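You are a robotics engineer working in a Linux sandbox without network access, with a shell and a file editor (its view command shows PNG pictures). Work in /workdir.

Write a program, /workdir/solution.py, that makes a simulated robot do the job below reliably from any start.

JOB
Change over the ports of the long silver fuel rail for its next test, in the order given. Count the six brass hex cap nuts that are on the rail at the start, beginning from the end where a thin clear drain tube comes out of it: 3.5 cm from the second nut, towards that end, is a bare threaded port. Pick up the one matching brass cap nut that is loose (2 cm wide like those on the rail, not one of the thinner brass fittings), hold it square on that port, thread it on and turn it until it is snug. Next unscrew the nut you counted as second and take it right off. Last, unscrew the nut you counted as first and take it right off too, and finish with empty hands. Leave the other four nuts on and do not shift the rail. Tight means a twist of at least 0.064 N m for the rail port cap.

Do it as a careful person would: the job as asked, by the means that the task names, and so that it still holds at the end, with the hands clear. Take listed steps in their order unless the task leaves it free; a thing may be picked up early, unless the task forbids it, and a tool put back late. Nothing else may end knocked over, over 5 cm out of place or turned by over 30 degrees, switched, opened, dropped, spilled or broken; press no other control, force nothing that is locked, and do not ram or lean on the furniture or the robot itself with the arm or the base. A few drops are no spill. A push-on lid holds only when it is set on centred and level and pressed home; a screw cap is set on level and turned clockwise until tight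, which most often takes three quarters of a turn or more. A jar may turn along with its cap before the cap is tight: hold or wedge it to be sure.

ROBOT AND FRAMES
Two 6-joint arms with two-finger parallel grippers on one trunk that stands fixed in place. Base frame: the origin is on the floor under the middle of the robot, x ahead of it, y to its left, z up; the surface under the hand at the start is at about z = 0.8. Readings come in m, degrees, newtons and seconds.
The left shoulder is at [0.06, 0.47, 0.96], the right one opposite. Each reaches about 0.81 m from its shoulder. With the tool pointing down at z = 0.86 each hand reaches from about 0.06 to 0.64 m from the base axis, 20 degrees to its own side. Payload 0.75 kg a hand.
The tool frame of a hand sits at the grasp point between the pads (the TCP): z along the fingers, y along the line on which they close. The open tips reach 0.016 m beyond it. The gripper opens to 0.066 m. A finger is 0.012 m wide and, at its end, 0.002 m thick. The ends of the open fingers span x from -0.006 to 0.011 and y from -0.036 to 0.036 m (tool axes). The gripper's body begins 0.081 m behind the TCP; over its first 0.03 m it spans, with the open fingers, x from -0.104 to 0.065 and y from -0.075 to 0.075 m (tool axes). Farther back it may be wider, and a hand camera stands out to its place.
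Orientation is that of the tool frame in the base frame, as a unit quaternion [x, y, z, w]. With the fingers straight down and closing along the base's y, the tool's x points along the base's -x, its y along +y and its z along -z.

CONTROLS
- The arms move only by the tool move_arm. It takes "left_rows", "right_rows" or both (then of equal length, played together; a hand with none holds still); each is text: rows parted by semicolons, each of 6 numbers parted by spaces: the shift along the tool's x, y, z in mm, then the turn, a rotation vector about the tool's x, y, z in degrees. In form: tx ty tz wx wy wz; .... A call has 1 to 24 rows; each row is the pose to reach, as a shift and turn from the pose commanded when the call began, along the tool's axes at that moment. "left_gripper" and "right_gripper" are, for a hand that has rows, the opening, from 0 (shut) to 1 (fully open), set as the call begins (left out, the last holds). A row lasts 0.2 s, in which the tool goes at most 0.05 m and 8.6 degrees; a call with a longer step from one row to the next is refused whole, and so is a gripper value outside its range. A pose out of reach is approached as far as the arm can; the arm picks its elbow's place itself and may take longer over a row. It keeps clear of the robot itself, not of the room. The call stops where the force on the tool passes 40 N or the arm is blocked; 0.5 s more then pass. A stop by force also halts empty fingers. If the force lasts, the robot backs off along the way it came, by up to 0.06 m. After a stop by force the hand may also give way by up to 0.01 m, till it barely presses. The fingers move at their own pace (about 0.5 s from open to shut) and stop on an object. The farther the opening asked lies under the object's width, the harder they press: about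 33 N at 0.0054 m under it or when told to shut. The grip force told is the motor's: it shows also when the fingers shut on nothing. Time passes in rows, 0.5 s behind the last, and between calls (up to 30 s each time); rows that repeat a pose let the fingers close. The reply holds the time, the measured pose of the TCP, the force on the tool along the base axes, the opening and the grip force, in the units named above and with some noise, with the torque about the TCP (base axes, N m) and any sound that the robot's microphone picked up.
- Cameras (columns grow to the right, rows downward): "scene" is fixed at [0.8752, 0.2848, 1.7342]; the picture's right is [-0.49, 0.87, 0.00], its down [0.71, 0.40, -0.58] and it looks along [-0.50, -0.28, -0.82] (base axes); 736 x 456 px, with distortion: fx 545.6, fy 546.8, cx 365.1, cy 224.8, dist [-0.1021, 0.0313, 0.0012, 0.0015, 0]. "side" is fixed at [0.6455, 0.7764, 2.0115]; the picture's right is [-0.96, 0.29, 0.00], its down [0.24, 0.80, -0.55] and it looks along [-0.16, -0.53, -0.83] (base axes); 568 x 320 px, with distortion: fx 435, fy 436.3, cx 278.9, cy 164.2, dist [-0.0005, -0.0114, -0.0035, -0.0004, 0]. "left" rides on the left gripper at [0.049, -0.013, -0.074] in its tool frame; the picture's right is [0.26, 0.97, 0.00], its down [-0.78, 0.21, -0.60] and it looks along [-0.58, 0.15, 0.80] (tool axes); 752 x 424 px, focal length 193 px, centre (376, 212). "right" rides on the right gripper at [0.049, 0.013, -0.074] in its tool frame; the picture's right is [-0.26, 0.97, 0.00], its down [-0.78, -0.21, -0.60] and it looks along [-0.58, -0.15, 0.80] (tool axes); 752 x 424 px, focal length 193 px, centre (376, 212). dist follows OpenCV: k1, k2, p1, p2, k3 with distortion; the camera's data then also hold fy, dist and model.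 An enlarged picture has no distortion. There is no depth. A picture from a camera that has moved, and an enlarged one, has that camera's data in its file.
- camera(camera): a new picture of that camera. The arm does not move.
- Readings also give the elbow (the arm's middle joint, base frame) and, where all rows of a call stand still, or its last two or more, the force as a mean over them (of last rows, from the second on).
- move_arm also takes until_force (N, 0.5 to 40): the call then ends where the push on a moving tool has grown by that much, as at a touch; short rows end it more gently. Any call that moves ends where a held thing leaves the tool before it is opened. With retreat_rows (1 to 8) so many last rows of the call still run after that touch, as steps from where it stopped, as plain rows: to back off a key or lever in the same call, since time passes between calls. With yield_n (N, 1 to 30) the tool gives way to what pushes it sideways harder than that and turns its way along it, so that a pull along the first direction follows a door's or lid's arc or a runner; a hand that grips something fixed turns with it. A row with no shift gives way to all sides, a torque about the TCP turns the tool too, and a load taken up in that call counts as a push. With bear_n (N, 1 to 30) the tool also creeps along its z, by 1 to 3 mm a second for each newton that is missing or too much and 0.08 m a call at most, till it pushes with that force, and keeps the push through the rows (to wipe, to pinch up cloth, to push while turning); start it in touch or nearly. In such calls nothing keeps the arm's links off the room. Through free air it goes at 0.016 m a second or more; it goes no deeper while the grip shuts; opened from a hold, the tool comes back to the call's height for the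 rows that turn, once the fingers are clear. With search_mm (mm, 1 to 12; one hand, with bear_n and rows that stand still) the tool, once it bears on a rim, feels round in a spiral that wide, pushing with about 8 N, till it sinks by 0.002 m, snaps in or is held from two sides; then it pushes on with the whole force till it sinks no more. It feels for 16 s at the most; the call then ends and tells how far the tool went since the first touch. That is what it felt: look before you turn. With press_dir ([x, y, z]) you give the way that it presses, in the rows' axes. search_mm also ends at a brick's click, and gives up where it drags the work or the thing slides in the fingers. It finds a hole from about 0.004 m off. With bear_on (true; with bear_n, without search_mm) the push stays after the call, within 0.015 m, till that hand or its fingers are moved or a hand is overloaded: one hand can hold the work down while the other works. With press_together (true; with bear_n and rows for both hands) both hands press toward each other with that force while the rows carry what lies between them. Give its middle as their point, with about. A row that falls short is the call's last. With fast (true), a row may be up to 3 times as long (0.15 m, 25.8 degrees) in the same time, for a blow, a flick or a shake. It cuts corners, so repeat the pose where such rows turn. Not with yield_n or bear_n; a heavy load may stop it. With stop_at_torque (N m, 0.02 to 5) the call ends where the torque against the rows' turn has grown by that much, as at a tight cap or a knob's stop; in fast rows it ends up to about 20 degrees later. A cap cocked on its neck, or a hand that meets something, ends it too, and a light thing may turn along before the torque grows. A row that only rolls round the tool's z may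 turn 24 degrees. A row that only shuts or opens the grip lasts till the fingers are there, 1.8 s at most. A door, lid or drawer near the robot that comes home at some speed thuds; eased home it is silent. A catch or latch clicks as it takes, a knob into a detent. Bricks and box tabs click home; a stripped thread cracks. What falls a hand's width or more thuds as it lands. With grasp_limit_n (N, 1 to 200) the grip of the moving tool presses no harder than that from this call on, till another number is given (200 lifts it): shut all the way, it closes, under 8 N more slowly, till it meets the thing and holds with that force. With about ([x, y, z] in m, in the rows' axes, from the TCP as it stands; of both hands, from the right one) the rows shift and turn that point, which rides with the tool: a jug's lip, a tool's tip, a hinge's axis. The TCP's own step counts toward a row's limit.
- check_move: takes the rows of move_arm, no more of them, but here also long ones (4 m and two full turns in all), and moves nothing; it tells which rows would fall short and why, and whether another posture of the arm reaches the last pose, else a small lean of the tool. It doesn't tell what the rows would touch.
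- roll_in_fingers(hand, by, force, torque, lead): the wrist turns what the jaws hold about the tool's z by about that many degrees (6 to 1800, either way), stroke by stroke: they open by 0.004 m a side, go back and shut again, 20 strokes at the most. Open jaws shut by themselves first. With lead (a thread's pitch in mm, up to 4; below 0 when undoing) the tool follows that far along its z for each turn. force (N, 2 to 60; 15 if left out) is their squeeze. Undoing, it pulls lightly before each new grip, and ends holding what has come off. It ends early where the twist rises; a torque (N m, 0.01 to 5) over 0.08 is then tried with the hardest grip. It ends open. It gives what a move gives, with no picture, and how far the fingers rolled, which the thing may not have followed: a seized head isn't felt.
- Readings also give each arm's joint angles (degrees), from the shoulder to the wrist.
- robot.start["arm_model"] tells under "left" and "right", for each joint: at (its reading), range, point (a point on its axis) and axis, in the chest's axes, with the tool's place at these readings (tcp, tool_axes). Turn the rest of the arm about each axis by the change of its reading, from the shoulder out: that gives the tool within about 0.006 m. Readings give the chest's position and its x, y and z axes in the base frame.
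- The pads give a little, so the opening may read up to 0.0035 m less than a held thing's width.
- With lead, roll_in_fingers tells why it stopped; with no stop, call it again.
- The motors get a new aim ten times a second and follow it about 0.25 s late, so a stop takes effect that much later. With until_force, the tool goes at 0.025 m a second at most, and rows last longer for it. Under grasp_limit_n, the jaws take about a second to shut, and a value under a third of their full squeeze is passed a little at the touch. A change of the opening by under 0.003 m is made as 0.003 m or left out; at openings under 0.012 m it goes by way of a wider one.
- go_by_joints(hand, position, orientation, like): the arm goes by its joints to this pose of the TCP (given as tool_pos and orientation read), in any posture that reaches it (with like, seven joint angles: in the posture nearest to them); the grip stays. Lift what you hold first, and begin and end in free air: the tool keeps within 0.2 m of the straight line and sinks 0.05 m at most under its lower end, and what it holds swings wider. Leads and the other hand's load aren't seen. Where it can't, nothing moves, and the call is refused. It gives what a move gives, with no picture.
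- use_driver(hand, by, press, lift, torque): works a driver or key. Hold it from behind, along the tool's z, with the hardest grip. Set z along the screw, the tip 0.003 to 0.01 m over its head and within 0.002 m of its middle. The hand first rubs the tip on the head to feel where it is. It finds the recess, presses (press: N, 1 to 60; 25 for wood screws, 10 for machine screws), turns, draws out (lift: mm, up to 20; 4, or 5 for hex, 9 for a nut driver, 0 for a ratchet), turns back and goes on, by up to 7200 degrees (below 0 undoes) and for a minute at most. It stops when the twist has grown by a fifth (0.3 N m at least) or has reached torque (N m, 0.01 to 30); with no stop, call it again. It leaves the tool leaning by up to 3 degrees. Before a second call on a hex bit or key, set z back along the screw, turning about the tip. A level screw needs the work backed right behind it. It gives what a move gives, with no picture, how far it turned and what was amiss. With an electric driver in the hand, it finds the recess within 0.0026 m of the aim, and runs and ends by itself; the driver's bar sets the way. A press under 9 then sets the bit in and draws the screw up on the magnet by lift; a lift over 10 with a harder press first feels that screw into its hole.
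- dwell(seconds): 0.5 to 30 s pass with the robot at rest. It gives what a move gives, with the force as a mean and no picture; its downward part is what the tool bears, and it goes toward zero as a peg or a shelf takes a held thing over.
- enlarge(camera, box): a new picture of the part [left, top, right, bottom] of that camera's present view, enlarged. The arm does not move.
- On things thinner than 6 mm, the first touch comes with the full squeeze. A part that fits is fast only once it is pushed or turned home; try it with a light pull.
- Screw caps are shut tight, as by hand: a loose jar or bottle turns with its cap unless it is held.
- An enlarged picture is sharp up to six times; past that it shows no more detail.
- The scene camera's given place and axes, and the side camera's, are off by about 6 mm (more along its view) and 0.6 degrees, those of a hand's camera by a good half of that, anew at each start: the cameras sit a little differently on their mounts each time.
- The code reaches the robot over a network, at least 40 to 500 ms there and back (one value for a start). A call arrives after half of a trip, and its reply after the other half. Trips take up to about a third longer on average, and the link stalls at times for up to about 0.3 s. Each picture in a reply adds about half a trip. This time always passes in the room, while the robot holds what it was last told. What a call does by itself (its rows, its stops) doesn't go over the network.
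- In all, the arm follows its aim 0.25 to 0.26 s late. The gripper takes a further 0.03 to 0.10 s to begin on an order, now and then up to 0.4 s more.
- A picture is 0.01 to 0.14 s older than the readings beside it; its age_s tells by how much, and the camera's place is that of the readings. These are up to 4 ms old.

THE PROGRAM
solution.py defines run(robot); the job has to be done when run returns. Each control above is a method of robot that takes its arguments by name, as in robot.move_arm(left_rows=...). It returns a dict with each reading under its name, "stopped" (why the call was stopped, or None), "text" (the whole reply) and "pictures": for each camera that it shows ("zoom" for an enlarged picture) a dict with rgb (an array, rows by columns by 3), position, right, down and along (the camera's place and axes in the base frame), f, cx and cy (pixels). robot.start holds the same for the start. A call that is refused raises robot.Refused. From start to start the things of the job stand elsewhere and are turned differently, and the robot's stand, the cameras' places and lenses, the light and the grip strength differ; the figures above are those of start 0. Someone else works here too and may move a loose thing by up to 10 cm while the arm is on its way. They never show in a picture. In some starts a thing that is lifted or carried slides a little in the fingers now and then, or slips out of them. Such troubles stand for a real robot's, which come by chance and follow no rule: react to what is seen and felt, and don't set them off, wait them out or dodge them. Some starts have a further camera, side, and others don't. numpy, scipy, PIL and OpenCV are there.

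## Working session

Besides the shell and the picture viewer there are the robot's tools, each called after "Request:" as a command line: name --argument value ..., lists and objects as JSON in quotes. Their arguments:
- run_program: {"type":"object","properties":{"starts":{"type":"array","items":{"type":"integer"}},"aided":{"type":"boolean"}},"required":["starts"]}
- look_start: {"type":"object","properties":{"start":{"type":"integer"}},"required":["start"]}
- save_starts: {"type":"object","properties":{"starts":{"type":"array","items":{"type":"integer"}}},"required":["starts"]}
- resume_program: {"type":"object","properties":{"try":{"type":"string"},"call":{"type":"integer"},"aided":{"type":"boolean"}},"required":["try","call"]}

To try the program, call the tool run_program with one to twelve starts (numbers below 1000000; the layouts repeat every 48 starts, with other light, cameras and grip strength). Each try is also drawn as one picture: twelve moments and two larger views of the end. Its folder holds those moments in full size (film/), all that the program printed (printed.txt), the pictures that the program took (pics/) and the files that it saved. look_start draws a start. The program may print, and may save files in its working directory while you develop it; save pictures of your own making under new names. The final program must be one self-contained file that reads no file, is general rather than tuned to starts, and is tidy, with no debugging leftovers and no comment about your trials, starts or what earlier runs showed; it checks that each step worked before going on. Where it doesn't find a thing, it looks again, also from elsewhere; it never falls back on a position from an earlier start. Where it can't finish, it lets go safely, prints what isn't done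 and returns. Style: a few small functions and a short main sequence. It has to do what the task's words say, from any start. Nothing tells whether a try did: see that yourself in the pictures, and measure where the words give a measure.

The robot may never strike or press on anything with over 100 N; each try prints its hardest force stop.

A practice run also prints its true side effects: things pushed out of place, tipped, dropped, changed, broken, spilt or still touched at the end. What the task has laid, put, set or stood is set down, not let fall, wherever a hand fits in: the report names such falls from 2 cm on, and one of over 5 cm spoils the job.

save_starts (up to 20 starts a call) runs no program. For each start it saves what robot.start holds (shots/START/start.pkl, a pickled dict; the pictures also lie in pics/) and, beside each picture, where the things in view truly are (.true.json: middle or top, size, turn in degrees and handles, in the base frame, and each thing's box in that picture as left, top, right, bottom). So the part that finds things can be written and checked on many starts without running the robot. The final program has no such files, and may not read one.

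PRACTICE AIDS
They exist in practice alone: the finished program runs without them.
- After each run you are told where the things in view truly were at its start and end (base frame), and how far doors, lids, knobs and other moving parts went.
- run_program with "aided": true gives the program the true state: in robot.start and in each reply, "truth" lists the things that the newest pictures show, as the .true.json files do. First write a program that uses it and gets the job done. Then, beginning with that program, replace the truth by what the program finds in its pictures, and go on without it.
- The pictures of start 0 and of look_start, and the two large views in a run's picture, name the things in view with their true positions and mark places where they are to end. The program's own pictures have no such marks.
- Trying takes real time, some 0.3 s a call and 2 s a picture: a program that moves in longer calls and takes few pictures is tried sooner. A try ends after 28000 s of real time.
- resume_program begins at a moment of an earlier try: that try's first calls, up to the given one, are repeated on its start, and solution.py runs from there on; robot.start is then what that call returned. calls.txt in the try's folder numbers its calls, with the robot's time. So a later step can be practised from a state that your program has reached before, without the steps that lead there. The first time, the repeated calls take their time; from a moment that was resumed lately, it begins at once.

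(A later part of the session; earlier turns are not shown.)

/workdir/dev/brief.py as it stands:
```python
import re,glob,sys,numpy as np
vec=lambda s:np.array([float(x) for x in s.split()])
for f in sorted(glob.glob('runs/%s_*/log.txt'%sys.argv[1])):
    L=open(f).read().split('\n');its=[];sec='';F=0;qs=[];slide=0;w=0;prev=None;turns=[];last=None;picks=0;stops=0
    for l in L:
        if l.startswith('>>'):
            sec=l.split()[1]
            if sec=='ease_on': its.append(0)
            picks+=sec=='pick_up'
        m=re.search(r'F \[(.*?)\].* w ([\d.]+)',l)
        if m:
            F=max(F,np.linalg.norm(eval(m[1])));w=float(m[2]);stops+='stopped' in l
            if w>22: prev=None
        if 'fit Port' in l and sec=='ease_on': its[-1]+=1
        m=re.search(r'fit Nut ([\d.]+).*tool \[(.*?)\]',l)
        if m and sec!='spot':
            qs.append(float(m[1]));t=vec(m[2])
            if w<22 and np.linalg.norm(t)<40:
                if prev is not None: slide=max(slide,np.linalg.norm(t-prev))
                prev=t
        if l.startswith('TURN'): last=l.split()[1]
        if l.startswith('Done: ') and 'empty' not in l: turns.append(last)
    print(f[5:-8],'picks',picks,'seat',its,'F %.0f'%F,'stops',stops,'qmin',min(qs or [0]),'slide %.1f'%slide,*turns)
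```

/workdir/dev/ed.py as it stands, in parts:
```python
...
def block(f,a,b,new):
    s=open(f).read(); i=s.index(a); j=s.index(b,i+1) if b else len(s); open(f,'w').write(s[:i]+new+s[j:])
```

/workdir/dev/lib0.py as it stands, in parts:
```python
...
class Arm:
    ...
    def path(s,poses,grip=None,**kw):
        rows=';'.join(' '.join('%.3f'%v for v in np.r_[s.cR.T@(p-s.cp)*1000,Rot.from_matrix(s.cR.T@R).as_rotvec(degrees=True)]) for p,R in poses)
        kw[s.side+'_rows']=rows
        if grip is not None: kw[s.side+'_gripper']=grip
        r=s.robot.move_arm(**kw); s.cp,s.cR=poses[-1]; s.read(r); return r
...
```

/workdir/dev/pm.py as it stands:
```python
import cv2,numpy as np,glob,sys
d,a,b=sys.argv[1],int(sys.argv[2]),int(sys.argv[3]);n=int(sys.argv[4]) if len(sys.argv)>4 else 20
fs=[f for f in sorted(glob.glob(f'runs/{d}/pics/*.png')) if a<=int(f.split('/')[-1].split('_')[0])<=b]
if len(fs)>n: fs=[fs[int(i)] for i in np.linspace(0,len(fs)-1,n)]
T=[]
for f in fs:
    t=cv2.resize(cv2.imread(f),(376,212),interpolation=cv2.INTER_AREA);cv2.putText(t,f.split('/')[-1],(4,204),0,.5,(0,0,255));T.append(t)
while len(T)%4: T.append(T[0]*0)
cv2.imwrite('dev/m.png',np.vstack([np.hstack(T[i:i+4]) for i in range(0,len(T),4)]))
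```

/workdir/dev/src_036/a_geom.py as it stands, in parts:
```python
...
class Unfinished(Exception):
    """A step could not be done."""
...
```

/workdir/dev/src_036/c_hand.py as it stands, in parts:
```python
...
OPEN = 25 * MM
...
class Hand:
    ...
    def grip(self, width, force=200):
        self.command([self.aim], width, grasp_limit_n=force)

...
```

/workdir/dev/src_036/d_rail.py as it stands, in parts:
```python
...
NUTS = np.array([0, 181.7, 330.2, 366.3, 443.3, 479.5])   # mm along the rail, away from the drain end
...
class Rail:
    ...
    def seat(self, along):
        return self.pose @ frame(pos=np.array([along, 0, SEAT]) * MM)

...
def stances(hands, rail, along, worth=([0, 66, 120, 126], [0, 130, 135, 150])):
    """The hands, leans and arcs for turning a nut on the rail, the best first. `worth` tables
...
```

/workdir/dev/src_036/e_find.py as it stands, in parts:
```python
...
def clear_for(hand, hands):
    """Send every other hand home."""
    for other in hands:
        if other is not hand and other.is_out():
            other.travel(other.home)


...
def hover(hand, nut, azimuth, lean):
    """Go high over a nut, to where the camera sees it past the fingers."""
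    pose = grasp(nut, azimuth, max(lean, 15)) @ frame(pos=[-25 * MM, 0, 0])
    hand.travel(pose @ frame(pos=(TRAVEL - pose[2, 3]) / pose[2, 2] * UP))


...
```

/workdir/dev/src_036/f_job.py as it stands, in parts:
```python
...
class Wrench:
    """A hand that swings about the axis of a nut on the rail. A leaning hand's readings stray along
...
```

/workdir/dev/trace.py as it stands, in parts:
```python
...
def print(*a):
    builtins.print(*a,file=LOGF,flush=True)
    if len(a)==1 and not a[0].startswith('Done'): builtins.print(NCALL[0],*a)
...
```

View /workdir/dev/m.png

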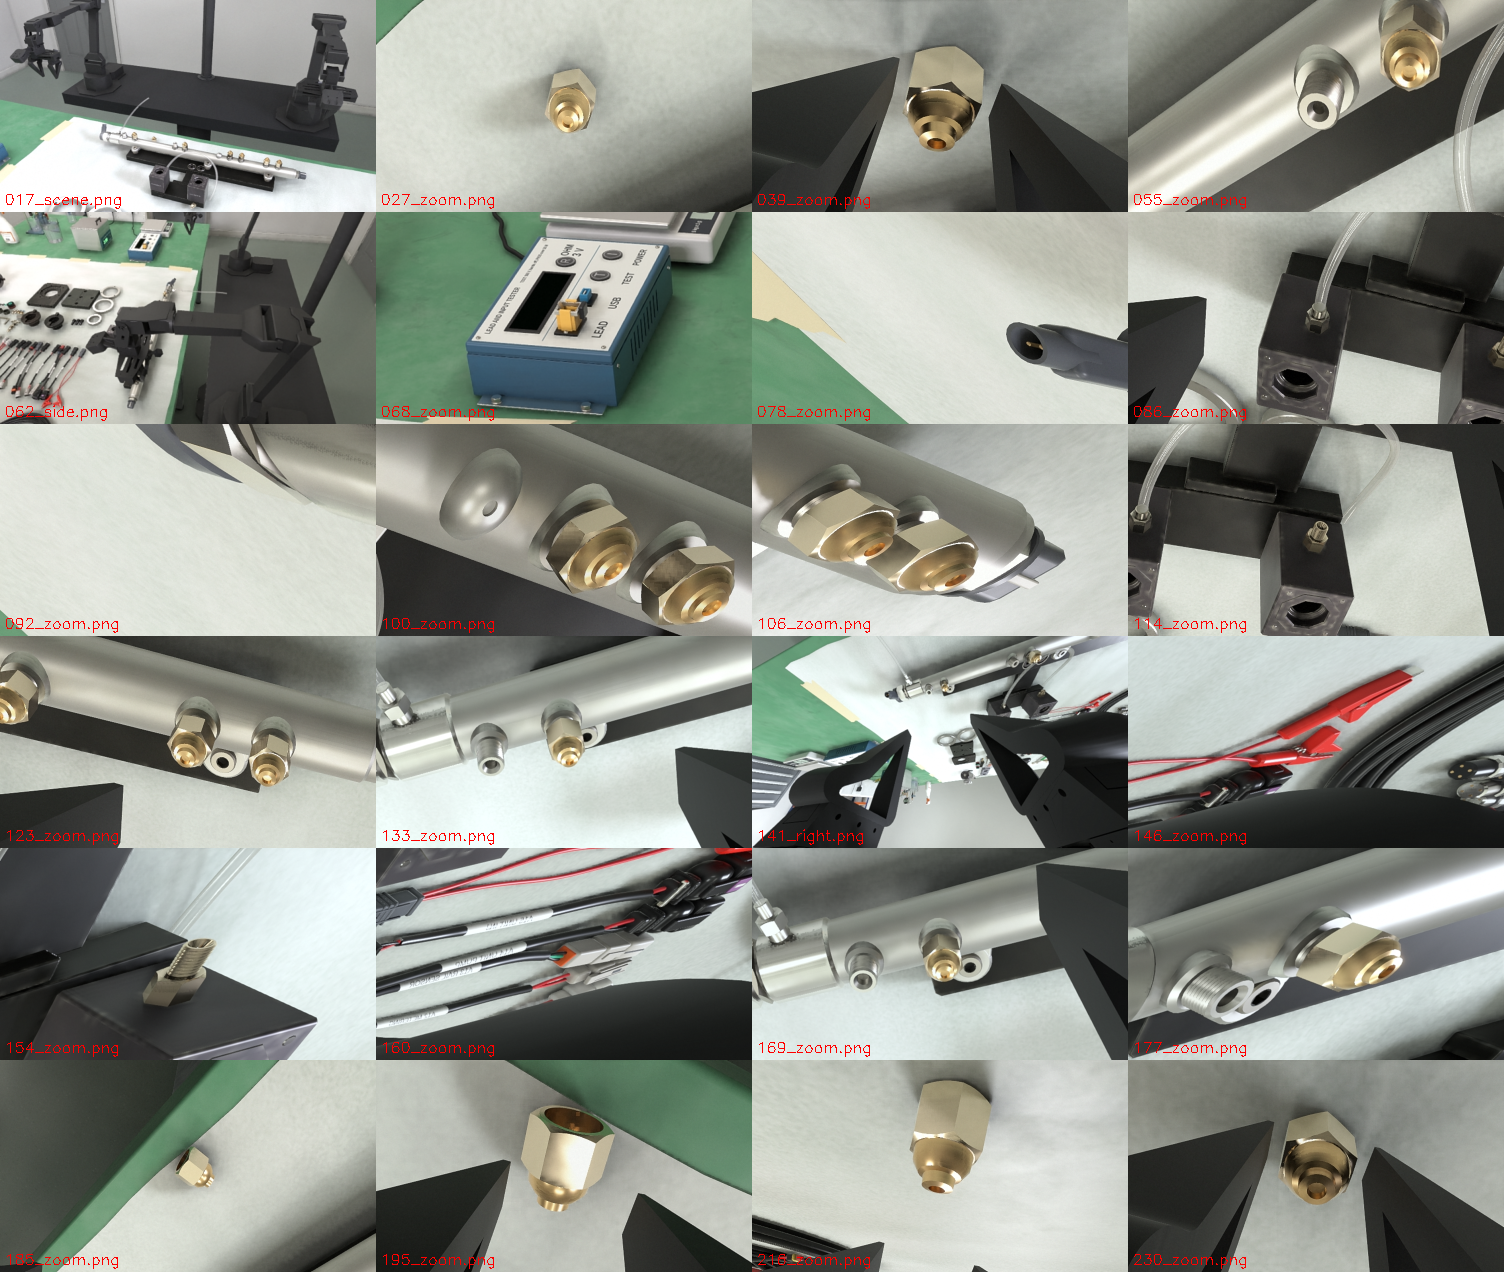

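```bash
cd /workdir; sed -n 34,44p runs/042_start308/calls.txt; cat dev/slides.py; for r in 026 027 030 032 035 036; do python3 dev/slides.py $r; done 2>&1 | cut -c1-150 | head -70; python3 dev/pm.py 042_start308 37 52 4
```

```text
34 38.9 s enlarge
35 40.6 s move_arm
36 42.1 s move_arm
37 42.2 s enlarge
38 45.8 s move_arm
39 47.3 s go_by_joints
40 48.4 s move_arm
41 50.1 s move_arm
42 51.8 s move_arm
43 52.8 s go_by_joints
44 52.9 s enlarge
import re,glob,sys,numpy as np
vec=lambda s:np.array([float(x) for x in s.split()])
for pat in sys.argv[1:]:
  for f in sorted(glob.glob('runs/%s*/log.txt'%pat)):
    prev=None;w=0;sec='';out=[];zmax=0
    for l in open(f):
        if l.startswith('>>'): sec=l.split()[1]
        m=re.search(r'F \[(.*?)\].* w ([\d.]+)',l)
        if m:
            w=float(m[2])
            if w>22: prev=None
        m=re.search(r'fit Nut ([\d.]+).*tool \[(.*?)\] ax \[(.*?)\]',l)
        if m and sec!='spot':
            t=vec(m[2])
            if w<22 and np.linalg.norm(t)<40:
                zmax=max(zmax,t[2])
                if prev is not None and np.linalg.norm(t-prev[0])>2.2: out.append('%s %s %s->%s ax %s->%s'%(l.split()[0],sec,prev[0],t,prev[1],vec(m[3])[0]))
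                prev=t,vec(m[3])[0]
    if out: print(f[5:-8],'zmax',zmax,' | '.join(out))
026_start100 zmax 24.1 374 set_down [ 3.5  0.  18.9]->[ 3.5  0.  21.5] ax 0.3->0.3
026_start102 zmax 24.4 356 set_down [ 8.3 -0.1 21. ]->[10.2  0.1 24.4] ax -30.3->-31.8
026_start103 zmax 22.4 294 line_up [ 0.8  0.1 19.8]->[ 0.6  0.1 22.4] ax 0.3->0.4
026_start97 zmax 24.0 286 line_up [ 1.5  0.1 20.6]->[ 1.2 -0.  24. ] ax -0.2->-0.2
026_start98 zmax 26.9 199 set_down [ 2.1 -0.1 19.7]->[ 2.3  0.1 22.5] ax 0.7->-2.5 | 349 set_down [ 8.4  0.  21.4]->[11.   0.1 26.9] ax -24.9->-26.6
027_start106 zmax 24.5 39 line_up [ 8.7  0.2 20.3]->[11.2  0.4 22.9] ax -43.2->-46.6 | 352 set_down [11.1  0.2 21.8]->[13.3  0.1 22.9] ax -35.1->-42.0
027_start107 zmax 23.1 46 ease_on [ 1.9  0.2 20.2]->[ 2.4  0.1 22.7] ax -0.0->-3.3
027_start108 zmax 24.3 39 line_up [ 4.9  0.2 21.3]->[ 6.1  0.3 24.2] ax -19.9->-22.4 | 341 line_up [ 1.8  0.1 21.2]->[ 1.4 -0.  23.8] ax 0.2->0.2
027_start109 zmax 24.7 142 line_up [ 4.9  0.  21.8]->[ 2.5  0.3 22.5] ax -20.2->-20.0
027_start114 zmax 23.4 179 line_up [ 8.6  0.  22.5]->[11.2  0.  21.1] ax -29.9->-29.7
030_start126 zmax 28.9 343 line_up [10.6  0.  23.6]->[10.5 -0.2 27.9] ax -29.9->-31.6 | 438 line_up [ 2.7  0.1 19.6]->[ 4.5 -0.1 23.4] ax -0.0->1.6 | 
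030_start144 zmax 24.6 439 set_down [ 4.   0.  20.5]->[ 4.8  0.1 24.6] ax -10.3->-15.5
030_start146 zmax 23.5 225 set_down [ 3.  -0.2 20.5]->[ 2.6 -0.  23.5] ax 0.0->-0.3
032_start126 zmax 23.8 387 line_up [ 7.9  0.1 22.3]->[ 9.9 -0.1 23.6] ax -30.6->-36.4
032_start151 zmax 24.1 314 line_up [ 1.2 -0.1 21.3]->[ 0.8 -0.2 24.1] ax 0.1->-0.1
032_start94 zmax 26.5 251 line_up [ 4.   0.2 20.4]->[ 3.5  0.  24.5] ax -10.6->-10.4 | 358 set_down [ 2.2  0.1 18.5]->[ 2.6 -0.  22.1] ax 0.2->-3.2
032_start98 zmax 24.7 352 line_up [ 6.8  0.  20.2]->[ 8.  -0.  22.4] ax -25.5->-26.5 | 357 set_down [ 8.  -0.  22.4]->[ 9.5  0.  24.7] ax -26.5->-31.7
035_start153 zmax 24.6 221 line_up [ 1.3 -0.  20.8]->[ 0.5  0.  24.5] ax -0.1->-0.1 | 241 set_down [ 2.4  0.  19. ]->[ 2.1  0.  22.3] ax 0.3->-1.4 | 3
035_start73 zmax 26.0 41 line_up [ 6.8  0.  21.1]->[ 9.7  0.  25.6] ax -25.0->-29.9 | 337 set_down [ 2.9 -0.2 20.9]->[ 3.5 -0.  23.4] ax -10.7->-13.3
036_start156 zmax 30.5 304 line_up [ 2.7 -0.1 20.2]->[ 2.7  0.4 30.5] ax -9.8->-10.4 | 394 line_up [ 2.3 -0.  20.8]->[ 2.  -0.1 25.6] ax 0.6->0.5
```

View /workdir/dev/m.png

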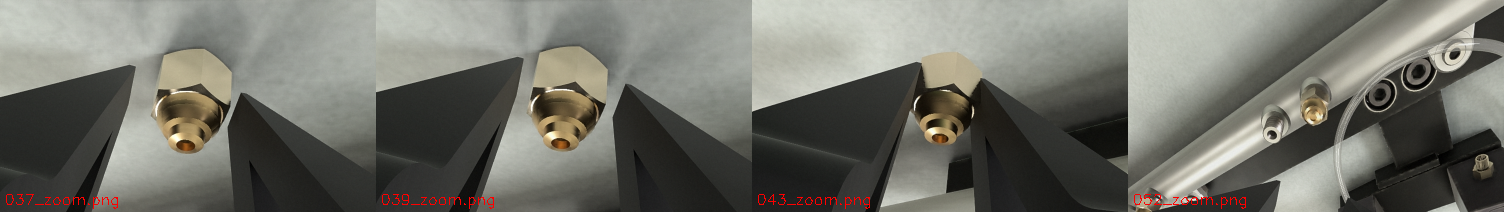

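```bash
cd /workdir; python3 - <<'E'
import sys;sys.path.insert(0,'dev')
from ed import *
f='src/e_find.py'
block(f,'def fly_over','def bare_mat','''def survey(hands, rail, along):
    """Let the hand best placed for a nut on the rail sight it from above, from several sides if need be.
    Returns that hand."""
    hand, lean, arc = stances(hands, rail, along)[0]
    clear_for(hand, hands)
    hand.grip(OPEN)
    for azimuth in (np.mean(arc), *arc):
        hover(hand, rail.seat(along), azimuth, lean)
        with suppress(Unfinished):
            sight_rail(hand, rail, along)
            return hand
    raise Unfinished(f"the {hand.side} hand cannot make out the nuts on the rail")


''')
E
cat > dev/e_retry.py <<'E'

_sr=sight_rail;_sv=survey;SKIP=[0];NS=[0]
def sight_rail(hand,rail,along):
    if SKIP[0]>0:
        SKIP[0]-=1;raise Unfinished('injected')
    return _sr(hand,rail,along)
def survey(hands,rail,along):
    NS[0]+=1;SKIP[0]=1+NS[0]%2
    h=_sv(hands,rail,along);s=stances([h],rail,along)[0];print('%s lean %d arc %d'%(h.side,s[1],np.ptp(s[2])));return h
_th=Wrench.take_hold;NH={}
def take_hold(w,way,force):
    _th(w,way,force);NH[w.along]=NH.get(w.along,0)+1
    if NH[w.along] in ((2,4) if w.along!=NUTS[0] else (3,)): raise Unfinished('injected')
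Wrench.take_hold=take_hold
E
bash dev/build.sh dev/e_retry.py
```

```text
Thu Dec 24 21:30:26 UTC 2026
```

Request:
run_program --starts '[307,218,226,262]'

```text
start 307: the program ran to its end; ended at 818 s after 690 calls; force stops 0; side effects: none; picture: runs/043_start307/film.png
truly, at the start (base frame, m): fuel rail assembly middle [0.523, -0.013, 0.844], turned -4.0 degrees; rail port cap middle [0.35, -0.1, 0.811], turned -90.0 degrees; holder drain tube middle [0.543, -0.047, 0.845]; rail port cap middle [0.596, -0.172, 0.879], turned -4.0 degrees; rail port cap middle [0.598, -0.136, 0.879], turned -4.0 degrees; rail port cap middle [0.591, -0.249, 0.879], turned -4.0 degrees; rail port cap middle [0.589, -0.285, 0.879], turned -4.0 degrees; rail port cap middle [0.618, 0.193, 0.879], turned -4.0 degrees; rail port cap middle [0.607, 0.012, 0.879], turned -4.0 degrees
truly, at the end (base frame, m): fuel rail assembly middle [0.523, -0.013, 0.844], turned -4.0 degrees; rail port cap middle [0.589, -0.285, 0.879], turned -4.0 degrees; rail port cap middle [0.591, -0.249, 0.879], turned -4.0 degrees; socket latch button middle [0.65, -0.615, 0.883], slid to -0.0 (shut 0.0, open 0.004); rail port cap middle [0.401, -0.163, 0.811], turned 51.0 degrees; clip jaw lever middle [0.685, 0.44, 0.804], turned to -0.0 degrees (shut 0.0, open 26.0); crocodile clip middle [0.685, 0.427, 0.804], turned -90.0 degrees; rail port cap middle [0.476, 0.151, 0.811], turned -37.0 degrees; rail port cap middle [0.596, -0.172, 0.879], turned -4.0 degrees; clip jaw lever middle [0.72, 0.446, 0.804], turned to -0.0 degrees (shut 0.0, open 26.0); crocodile clip middle [0.726, 0.437, 0.804], turned -90.0 degrees; rail port cap middle [0.598, -0.136, 0.879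], turned -4.0 degrees; two-clip lead middle [0.704, 0.327, 0.802]; test key middle [0.658, -0.739, 0.863], slid to -0.0 (shut 0.0, open 0.002)
truly, parts that move: clip jaw lever turns from 0 (shut) to 26 (open) degrees: -0 at the start, -0 to -0 on the way, -0 at the end; clip jaw lever turns from 0 (shut) to 26 (open) degrees: -0 at the start, -0 to -0 on the way, -0 at the end; socket latch button slides from 0 (shut) to 4 (open) mm: -0 at the start, -0 to -0 on the way, -0 at the end; test key slides from 0 (shut) to 2 (open) mm: -0 at the start, -0 to -0 on the way, -0 at the end; clip jaw lever turns from 0 (shut) to 26 (open) degrees: -0 at the start, -0 to -0 on the way, -0 at the end
15 right lean 55 arc 30
76 left lean 50 arc 59
98 cap_port: injected
109 right lean 55 arc 30
116 left lean 55 arc 66
140 cap_port: injected
151 right lean 55 arc 30
160 left lean 50 arc 60
273 The cap nut came tight after 731 degrees.
282 right lean 55 arc 30
304 take_off: injected
314 right lean 55 arc 42
336 take_off: injected
349 right lean 55 arc 30
552 left lean 25 arc 66
582 take_off: injected
592 left lean 30 arc 78
REAL 1321 s

start 218: the program ran to its end; ended at 698 s after 452 calls; force stops 0; side effects: none; picture: runs/043_start218/film.png
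truly, at the start (base frame, m): fuel rail assembly middle [0.459, 0.192, 0.844], turned 178.0 degrees; rail port cap middle [0.373, -0.019, 0.879], turned 178.0 degrees; rail port cap middle [0.38, 0.425, 0.879], turned 178.0 degrees; rail port cap middle [0.379, 0.348, 0.879], turned 178.0 degrees; rail port cap middle [0.381, 0.461, 0.879], turned 178.0 degrees; rail port cap middle [0.379, 0.312, 0.879], turned 178.0 degrees; rail port cap middle [0.3, 0.05, 0.811], turned -90.0 degrees; rail drain tube middle [0.2, -0.129, 0.842]; rail port cap middle [0.376, 0.163, 0.879], turned 178.0 degrees; holder drain tube middle [0.437, 0.225, 0.845]; two-clip lead housing middle [0.651, 0.366, 0.808], turned -179.0 degrees; two-clip lead middle [0.655, 0.477, 0.802]; two-clip lead middle [0.661, 0.475, 0.803]; A15 lead housing middle [0.688, 0.372, 0.808], turned -180.0 degrees; crocodile clip middle [0.635, 0.577, 0.804], turned -90.0 degrees; A15 unit injector lead middle [0.695, 0.471, 0.804]
truly, at the end (base frame, m): fuel rail assembly middle [0.459, 0.192, 0.844], turned 178.0 degrees; rail port cap middle [0.381, 0.461, 0.879], turned 178.0 degrees; rail port cap middle [0.38, 0.425, 0.879], turned 178.0 degrees; rail port cap middle [0.379, 0.348, 0.879], turned 178.0 degrees; rail port cap middle [0.379, 0.312, 0.879], turned 178.0 degrees; socket latch button middle [0.6, -0.465, 0.883], slid to -0.0 (shut 0.0, open 0.004); holder drain tube middle [0.437, 0.225, 0.845]; test key middle [0.608, -0.589, 0.863], slid to -0.0 (shut 0.0, open 0.002); rail port cap middle [0.565, 0.364, 0.811], turned -97.0 degrees; rail port cap middle [0.376, 0.129, 0.879], turned -90.0 degrees; crocodile clip middle [0.635, 0.577, 0.804], turned -90.0 degrees; two-clip lead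 middle [0.655, 0.477, 0.802]; clip jaw lever middle [0.635, 0.59, 0.804], turned to -0.0 degrees (shut 0.0, open 26.0); two-clip lead middle [0.661, 0.475, 0.803]; two-clip lead housing middle [0.651, 0.366, 0.808], turned -179.0 degrees; clip jaw lever middle [0.67, 0.596, 0.804], turned to -0.0 degrees (shut 0.0, open 26.0)
truly, parts that move: clip jaw lever turns from 0 (shut) to 26 (open) degrees: -0 at the start, -0 to -0 on the way, -0 at the end; clip jaw lever turns from 0 (shut) to 26 (open) degrees: -0 at the start, -0 to -0 on the way, -0 at the end; socket latch button slides from 0 (shut) to 4 (open) mm: -0 at the start, -0 to -0 on the way, -0 at the end; test key slides from 0 (shut) to 2 (open) mm: -0 at the start, -0 to -0 on the way, -0 at the end; power key slides from 0 (shut) to 2 (open) mm: -0 at the start, -0 to -0 on the way, -0 at the end; clip jaw lever turns from 0 (shut) to 26 (open) degrees: -0 at the start, -0 to -0 on the way, -0 at the end
15 left lean 0 arc 132
75 left lean 0 arc 132
95 cap_port: injected
105 left lean 0 arc 132
111 left lean 0 arc 132
131 cap_port: injected
141 left lean 0 arc 132
147 left lean 0 arc 132
209 The cap nut came tight after 721 degrees.
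217 left lean 0 arc 132
235 take_off: injected
244 left lean 0 arc 132
264 take_off: injected
274 left lean 0 arc 132
349 right lean 10 arc 132
375 take_off: injected
385 right lean 10 arc 132
REAL 1568 s

start 226: the program ran to its end; ended at 931 s after 603 calls; force stops 0; side effects: none; picture: runs/043_start226/film.png
truly, at the start (base frame, m): fuel rail assembly middle [0.465, 0.017, 0.844], turned 1.0 degrees; rail port cap middle [0.3, -0.05, 0.811], turned -90.0 degrees; holder drain tube middle [0.489, -0.015, 0.845]; rail port cap middle [0.552, -0.098, 0.879], turned 1.0 degrees; rail port cap middle [0.546, 0.05, 0.879], turned 1.0 degrees; rail port cap middle [0.553, -0.134, 0.879], turned 1.0 degrees; rail port cap middle [0.539, 0.232, 0.879], turned 1.0 degrees; rail port cap middle [0.556, -0.211, 0.879], turned 1.0 degrees; rail port cap middle [0.557, -0.248, 0.879], turned 1.0 degrees
truly, at the end (base frame, m): fuel rail assembly middle [0.465, 0.017, 0.844], turned 1.0 degrees; rail port cap middle [0.521, 0.471, 0.811], turned 25.0 degrees; socket latch button middle [0.6, -0.565, 0.883], slid to -0.0 (shut 0.0, open 0.004); rail port cap middle [0.557, -0.247, 0.879], turned 1.0 degrees; rail port cap middle [0.556, -0.211, 0.879], turned 1.0 degrees; crocodile clip middle [0.635, 0.477, 0.804], turned -90.0 degrees; clip jaw lever middle [0.635, 0.49, 0.804], turned to -0.0 degrees (shut 0.0, open 26.0); rail port cap middle [0.326, 0.169, 0.811], turned 5.0 degrees; two-clip lead middle [0.655, 0.377, 0.802]; clip jaw lever middle [0.67, 0.496, 0.804], turned to -0.0 degrees (shut 0.0, open 26.0); two-clip lead middle [0.661, 0.375, 0.803]; crocodile clip middle [0.676, 0.487, 0.804], turned -90.0 degrees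; A15 big round plug middle [0.694, 0.464, 0.809], turned 5.0 degrees; rail port cap middle [0.553, -0.134, 0.879], turned 2.0 degrees; A15 unit injector lead middle [0.695, 0.371, 0.804]; two-clip lead housing middle [0.651, 0.266, 0.808], turned -179.0 degrees
truly, parts that move: clip jaw lever turns from 0 (shut) to 26 (open) degrees: -0 at the start, -0 to -0 on the way, -0 at the end; clip jaw lever turns from 0 (shut) to 26 (open) degrees: -0 at the start, -0 to -0 on the way, -0 at the end; socket latch button slides from 0 (shut) to 4 (open) mm: -0 at the start, -0 to -0 on the way, -0 at the end; test key slides from 0 (shut) to 2 (open) mm: -0 at the start, -0 to -0 on the way, -0 at the end; power key slides from 0 (shut) to 2 (open) mm: -0 at the start, -0 to -0 on the way, -0 at the end; clip jaw lever turns from 0 (shut) to 26 (open) degrees: -0 at the start, -0 to -0 on the way, -0 at the end; ohm key slides from 0 (shut) to 2 (open) mm: -0 at the start, -0 to -0 on the way, -0 at the end
15 right lean 55 arc 54
116 left lean 25 arc 72
138 cap_port: injected
149 right lean 55 arc 48
157 left lean 25 arc 72
182 cap_port: injected
193 right lean 55 arc 48
200 left lean 25 arc 72
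315 The cap nut came tight after 737 degrees.
324 right lean 55 arc 48
344 take_off: injected
354 left lean 35 arc 33
372 take_off: injected
383 right lean 55 arc 48
500 left lean 0 arc 132
524 take_off: injected
534 left lean 0 arc 132
REAL 1366 s

start 262: the program ran to its end; ended at 810 s after 564 calls; force stops 0; side effects: none; picture: runs/043_start262/film.png
truly, at the start (base frame, m): fuel rail assembly middle [0.526, 0.084, 0.844], turned 180.0 degrees; rail port cap middle [0.446, -0.129, 0.879], turned 180.0 degrees; rail port cap middle [0.443, 0.201, 0.879], turned 180.0 degrees; rail port cap middle [0.442, 0.238, 0.879], turned 180.0 degrees; rail port cap middle [0.444, 0.053, 0.879], turned 180.0 degrees; rail drain tube middle [0.275, -0.237, 0.833]; rail port cap middle [0.441, 0.315, 0.879], turned 180.0 degrees; rail port cap middle [0.35, 0.0, 0.811], turned -90.0 degrees; holder drain tube middle [0.503, 0.117, 0.845]; rail port cap middle [0.441, 0.351, 0.879], turned 180.0 degrees
truly, at the end (base frame, m): fuel rail assembly middle [0.526, 0.084, 0.844], turned 180.0 degrees; rail port cap middle [0.441, 0.351, 0.879], turned 180.0 degrees; rail port cap middle [0.441, 0.315, 0.879], turned 180.0 degrees; rail port cap middle [0.442, 0.238, 0.879], turned 180.0 degrees; rail drain tube middle [0.275, -0.237, 0.833]; rail port cap middle [0.443, 0.201, 0.879], turned 180.0 degrees; socket latch button middle [0.65, -0.515, 0.883], slid to -0.0 (shut 0.0, open 0.004); rail port cap middle [0.522, -0.203, 0.811], turned -147.0 degrees; crocodile clip middle [0.685, 0.527, 0.804], turned -90.0 degrees; clip jaw lever middle [0.685, 0.54, 0.804], turned to -0.0 degrees (shut 0.0, open 26.0); holder drain tube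 middle [0.503, 0.117, 0.845]; two-clip lead middle [0.705, 0.427, 0.802]; two-clip lead middle [0.711, 0.425, 0.803]; clip jaw lever middle [0.72, 0.546, 0.804], turned to -0.0 degrees (shut 0.0, open 26.0)
truly, parts that move: clip jaw lever turns from 0 (shut) to 26 (open) degrees: -0 at the start, -0 to -0 on the way, -0 at the end; clip jaw lever turns from 0 (shut) to 26 (open) degrees: -0 at the start, -0 to -0 on the way, -0 at the end; socket latch button slides from 0 (shut) to 4 (open) mm: -0 at the start, -0 to -0 on the way, -0 at the end; clip jaw lever turns from 0 (shut) to 26 (open) degrees: -0 at the start, -0 to -0 on the way, -0 at the end
15 left lean 20 arc 132
101 left lean 20 arc 96
125 cap_port: injected
136 left lean 20 arc 132
143 right lean 25 arc 75
167 cap_port: injected
178 left lean 20 arc 132
185 left lean 20 arc 96
286 The cap nut came tight after 737 degrees.
295 left lean 20 arc 132
321 take_off: injected
331 left lean 20 arc 132
357 take_off: injected
368 left lean 20 arc 132
451 right lean 0 arc 132
480 take_off: injected
490 right lean 0 arc 132
REAL 1810 s
```

```bash
cd /workdir; python3 dev/brief.py 043; cat src/[a-f]_*.py > solution.py; python3 dev/lint.py solution.py; md5sum solution.py
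```

```text
043_start218 picks 1 seat [8] F 31 stops 0 qmin 0.6 slide 4.6 -721 839 724
043_start226 picks 1 seat [7] F 38 stops 0 qmin 0.62 slide 1.0 -737 745 818
043_start262 picks 1 seat [20] F 33 stops 0 qmin 0.62 slide 1.8 -737 832 830
043_start307 picks 1 seat [8] F 35 stops 0 qmin 0.58 slide 3.1 -731 731 736
fccd124be829b692fc8b29472c057d91  solution.py
```

```bash
cd /workdir; cp -r src dev/src_043; md5sum solution.py; grep -n "open(\|pickle\|imwrite\|truth\|injected" solution.py; awk 'length>120' solution.py; wc -l solution.py
```

```text
fccd124be829b692fc8b29472c057d91  solution.py
1180 solution.py
```

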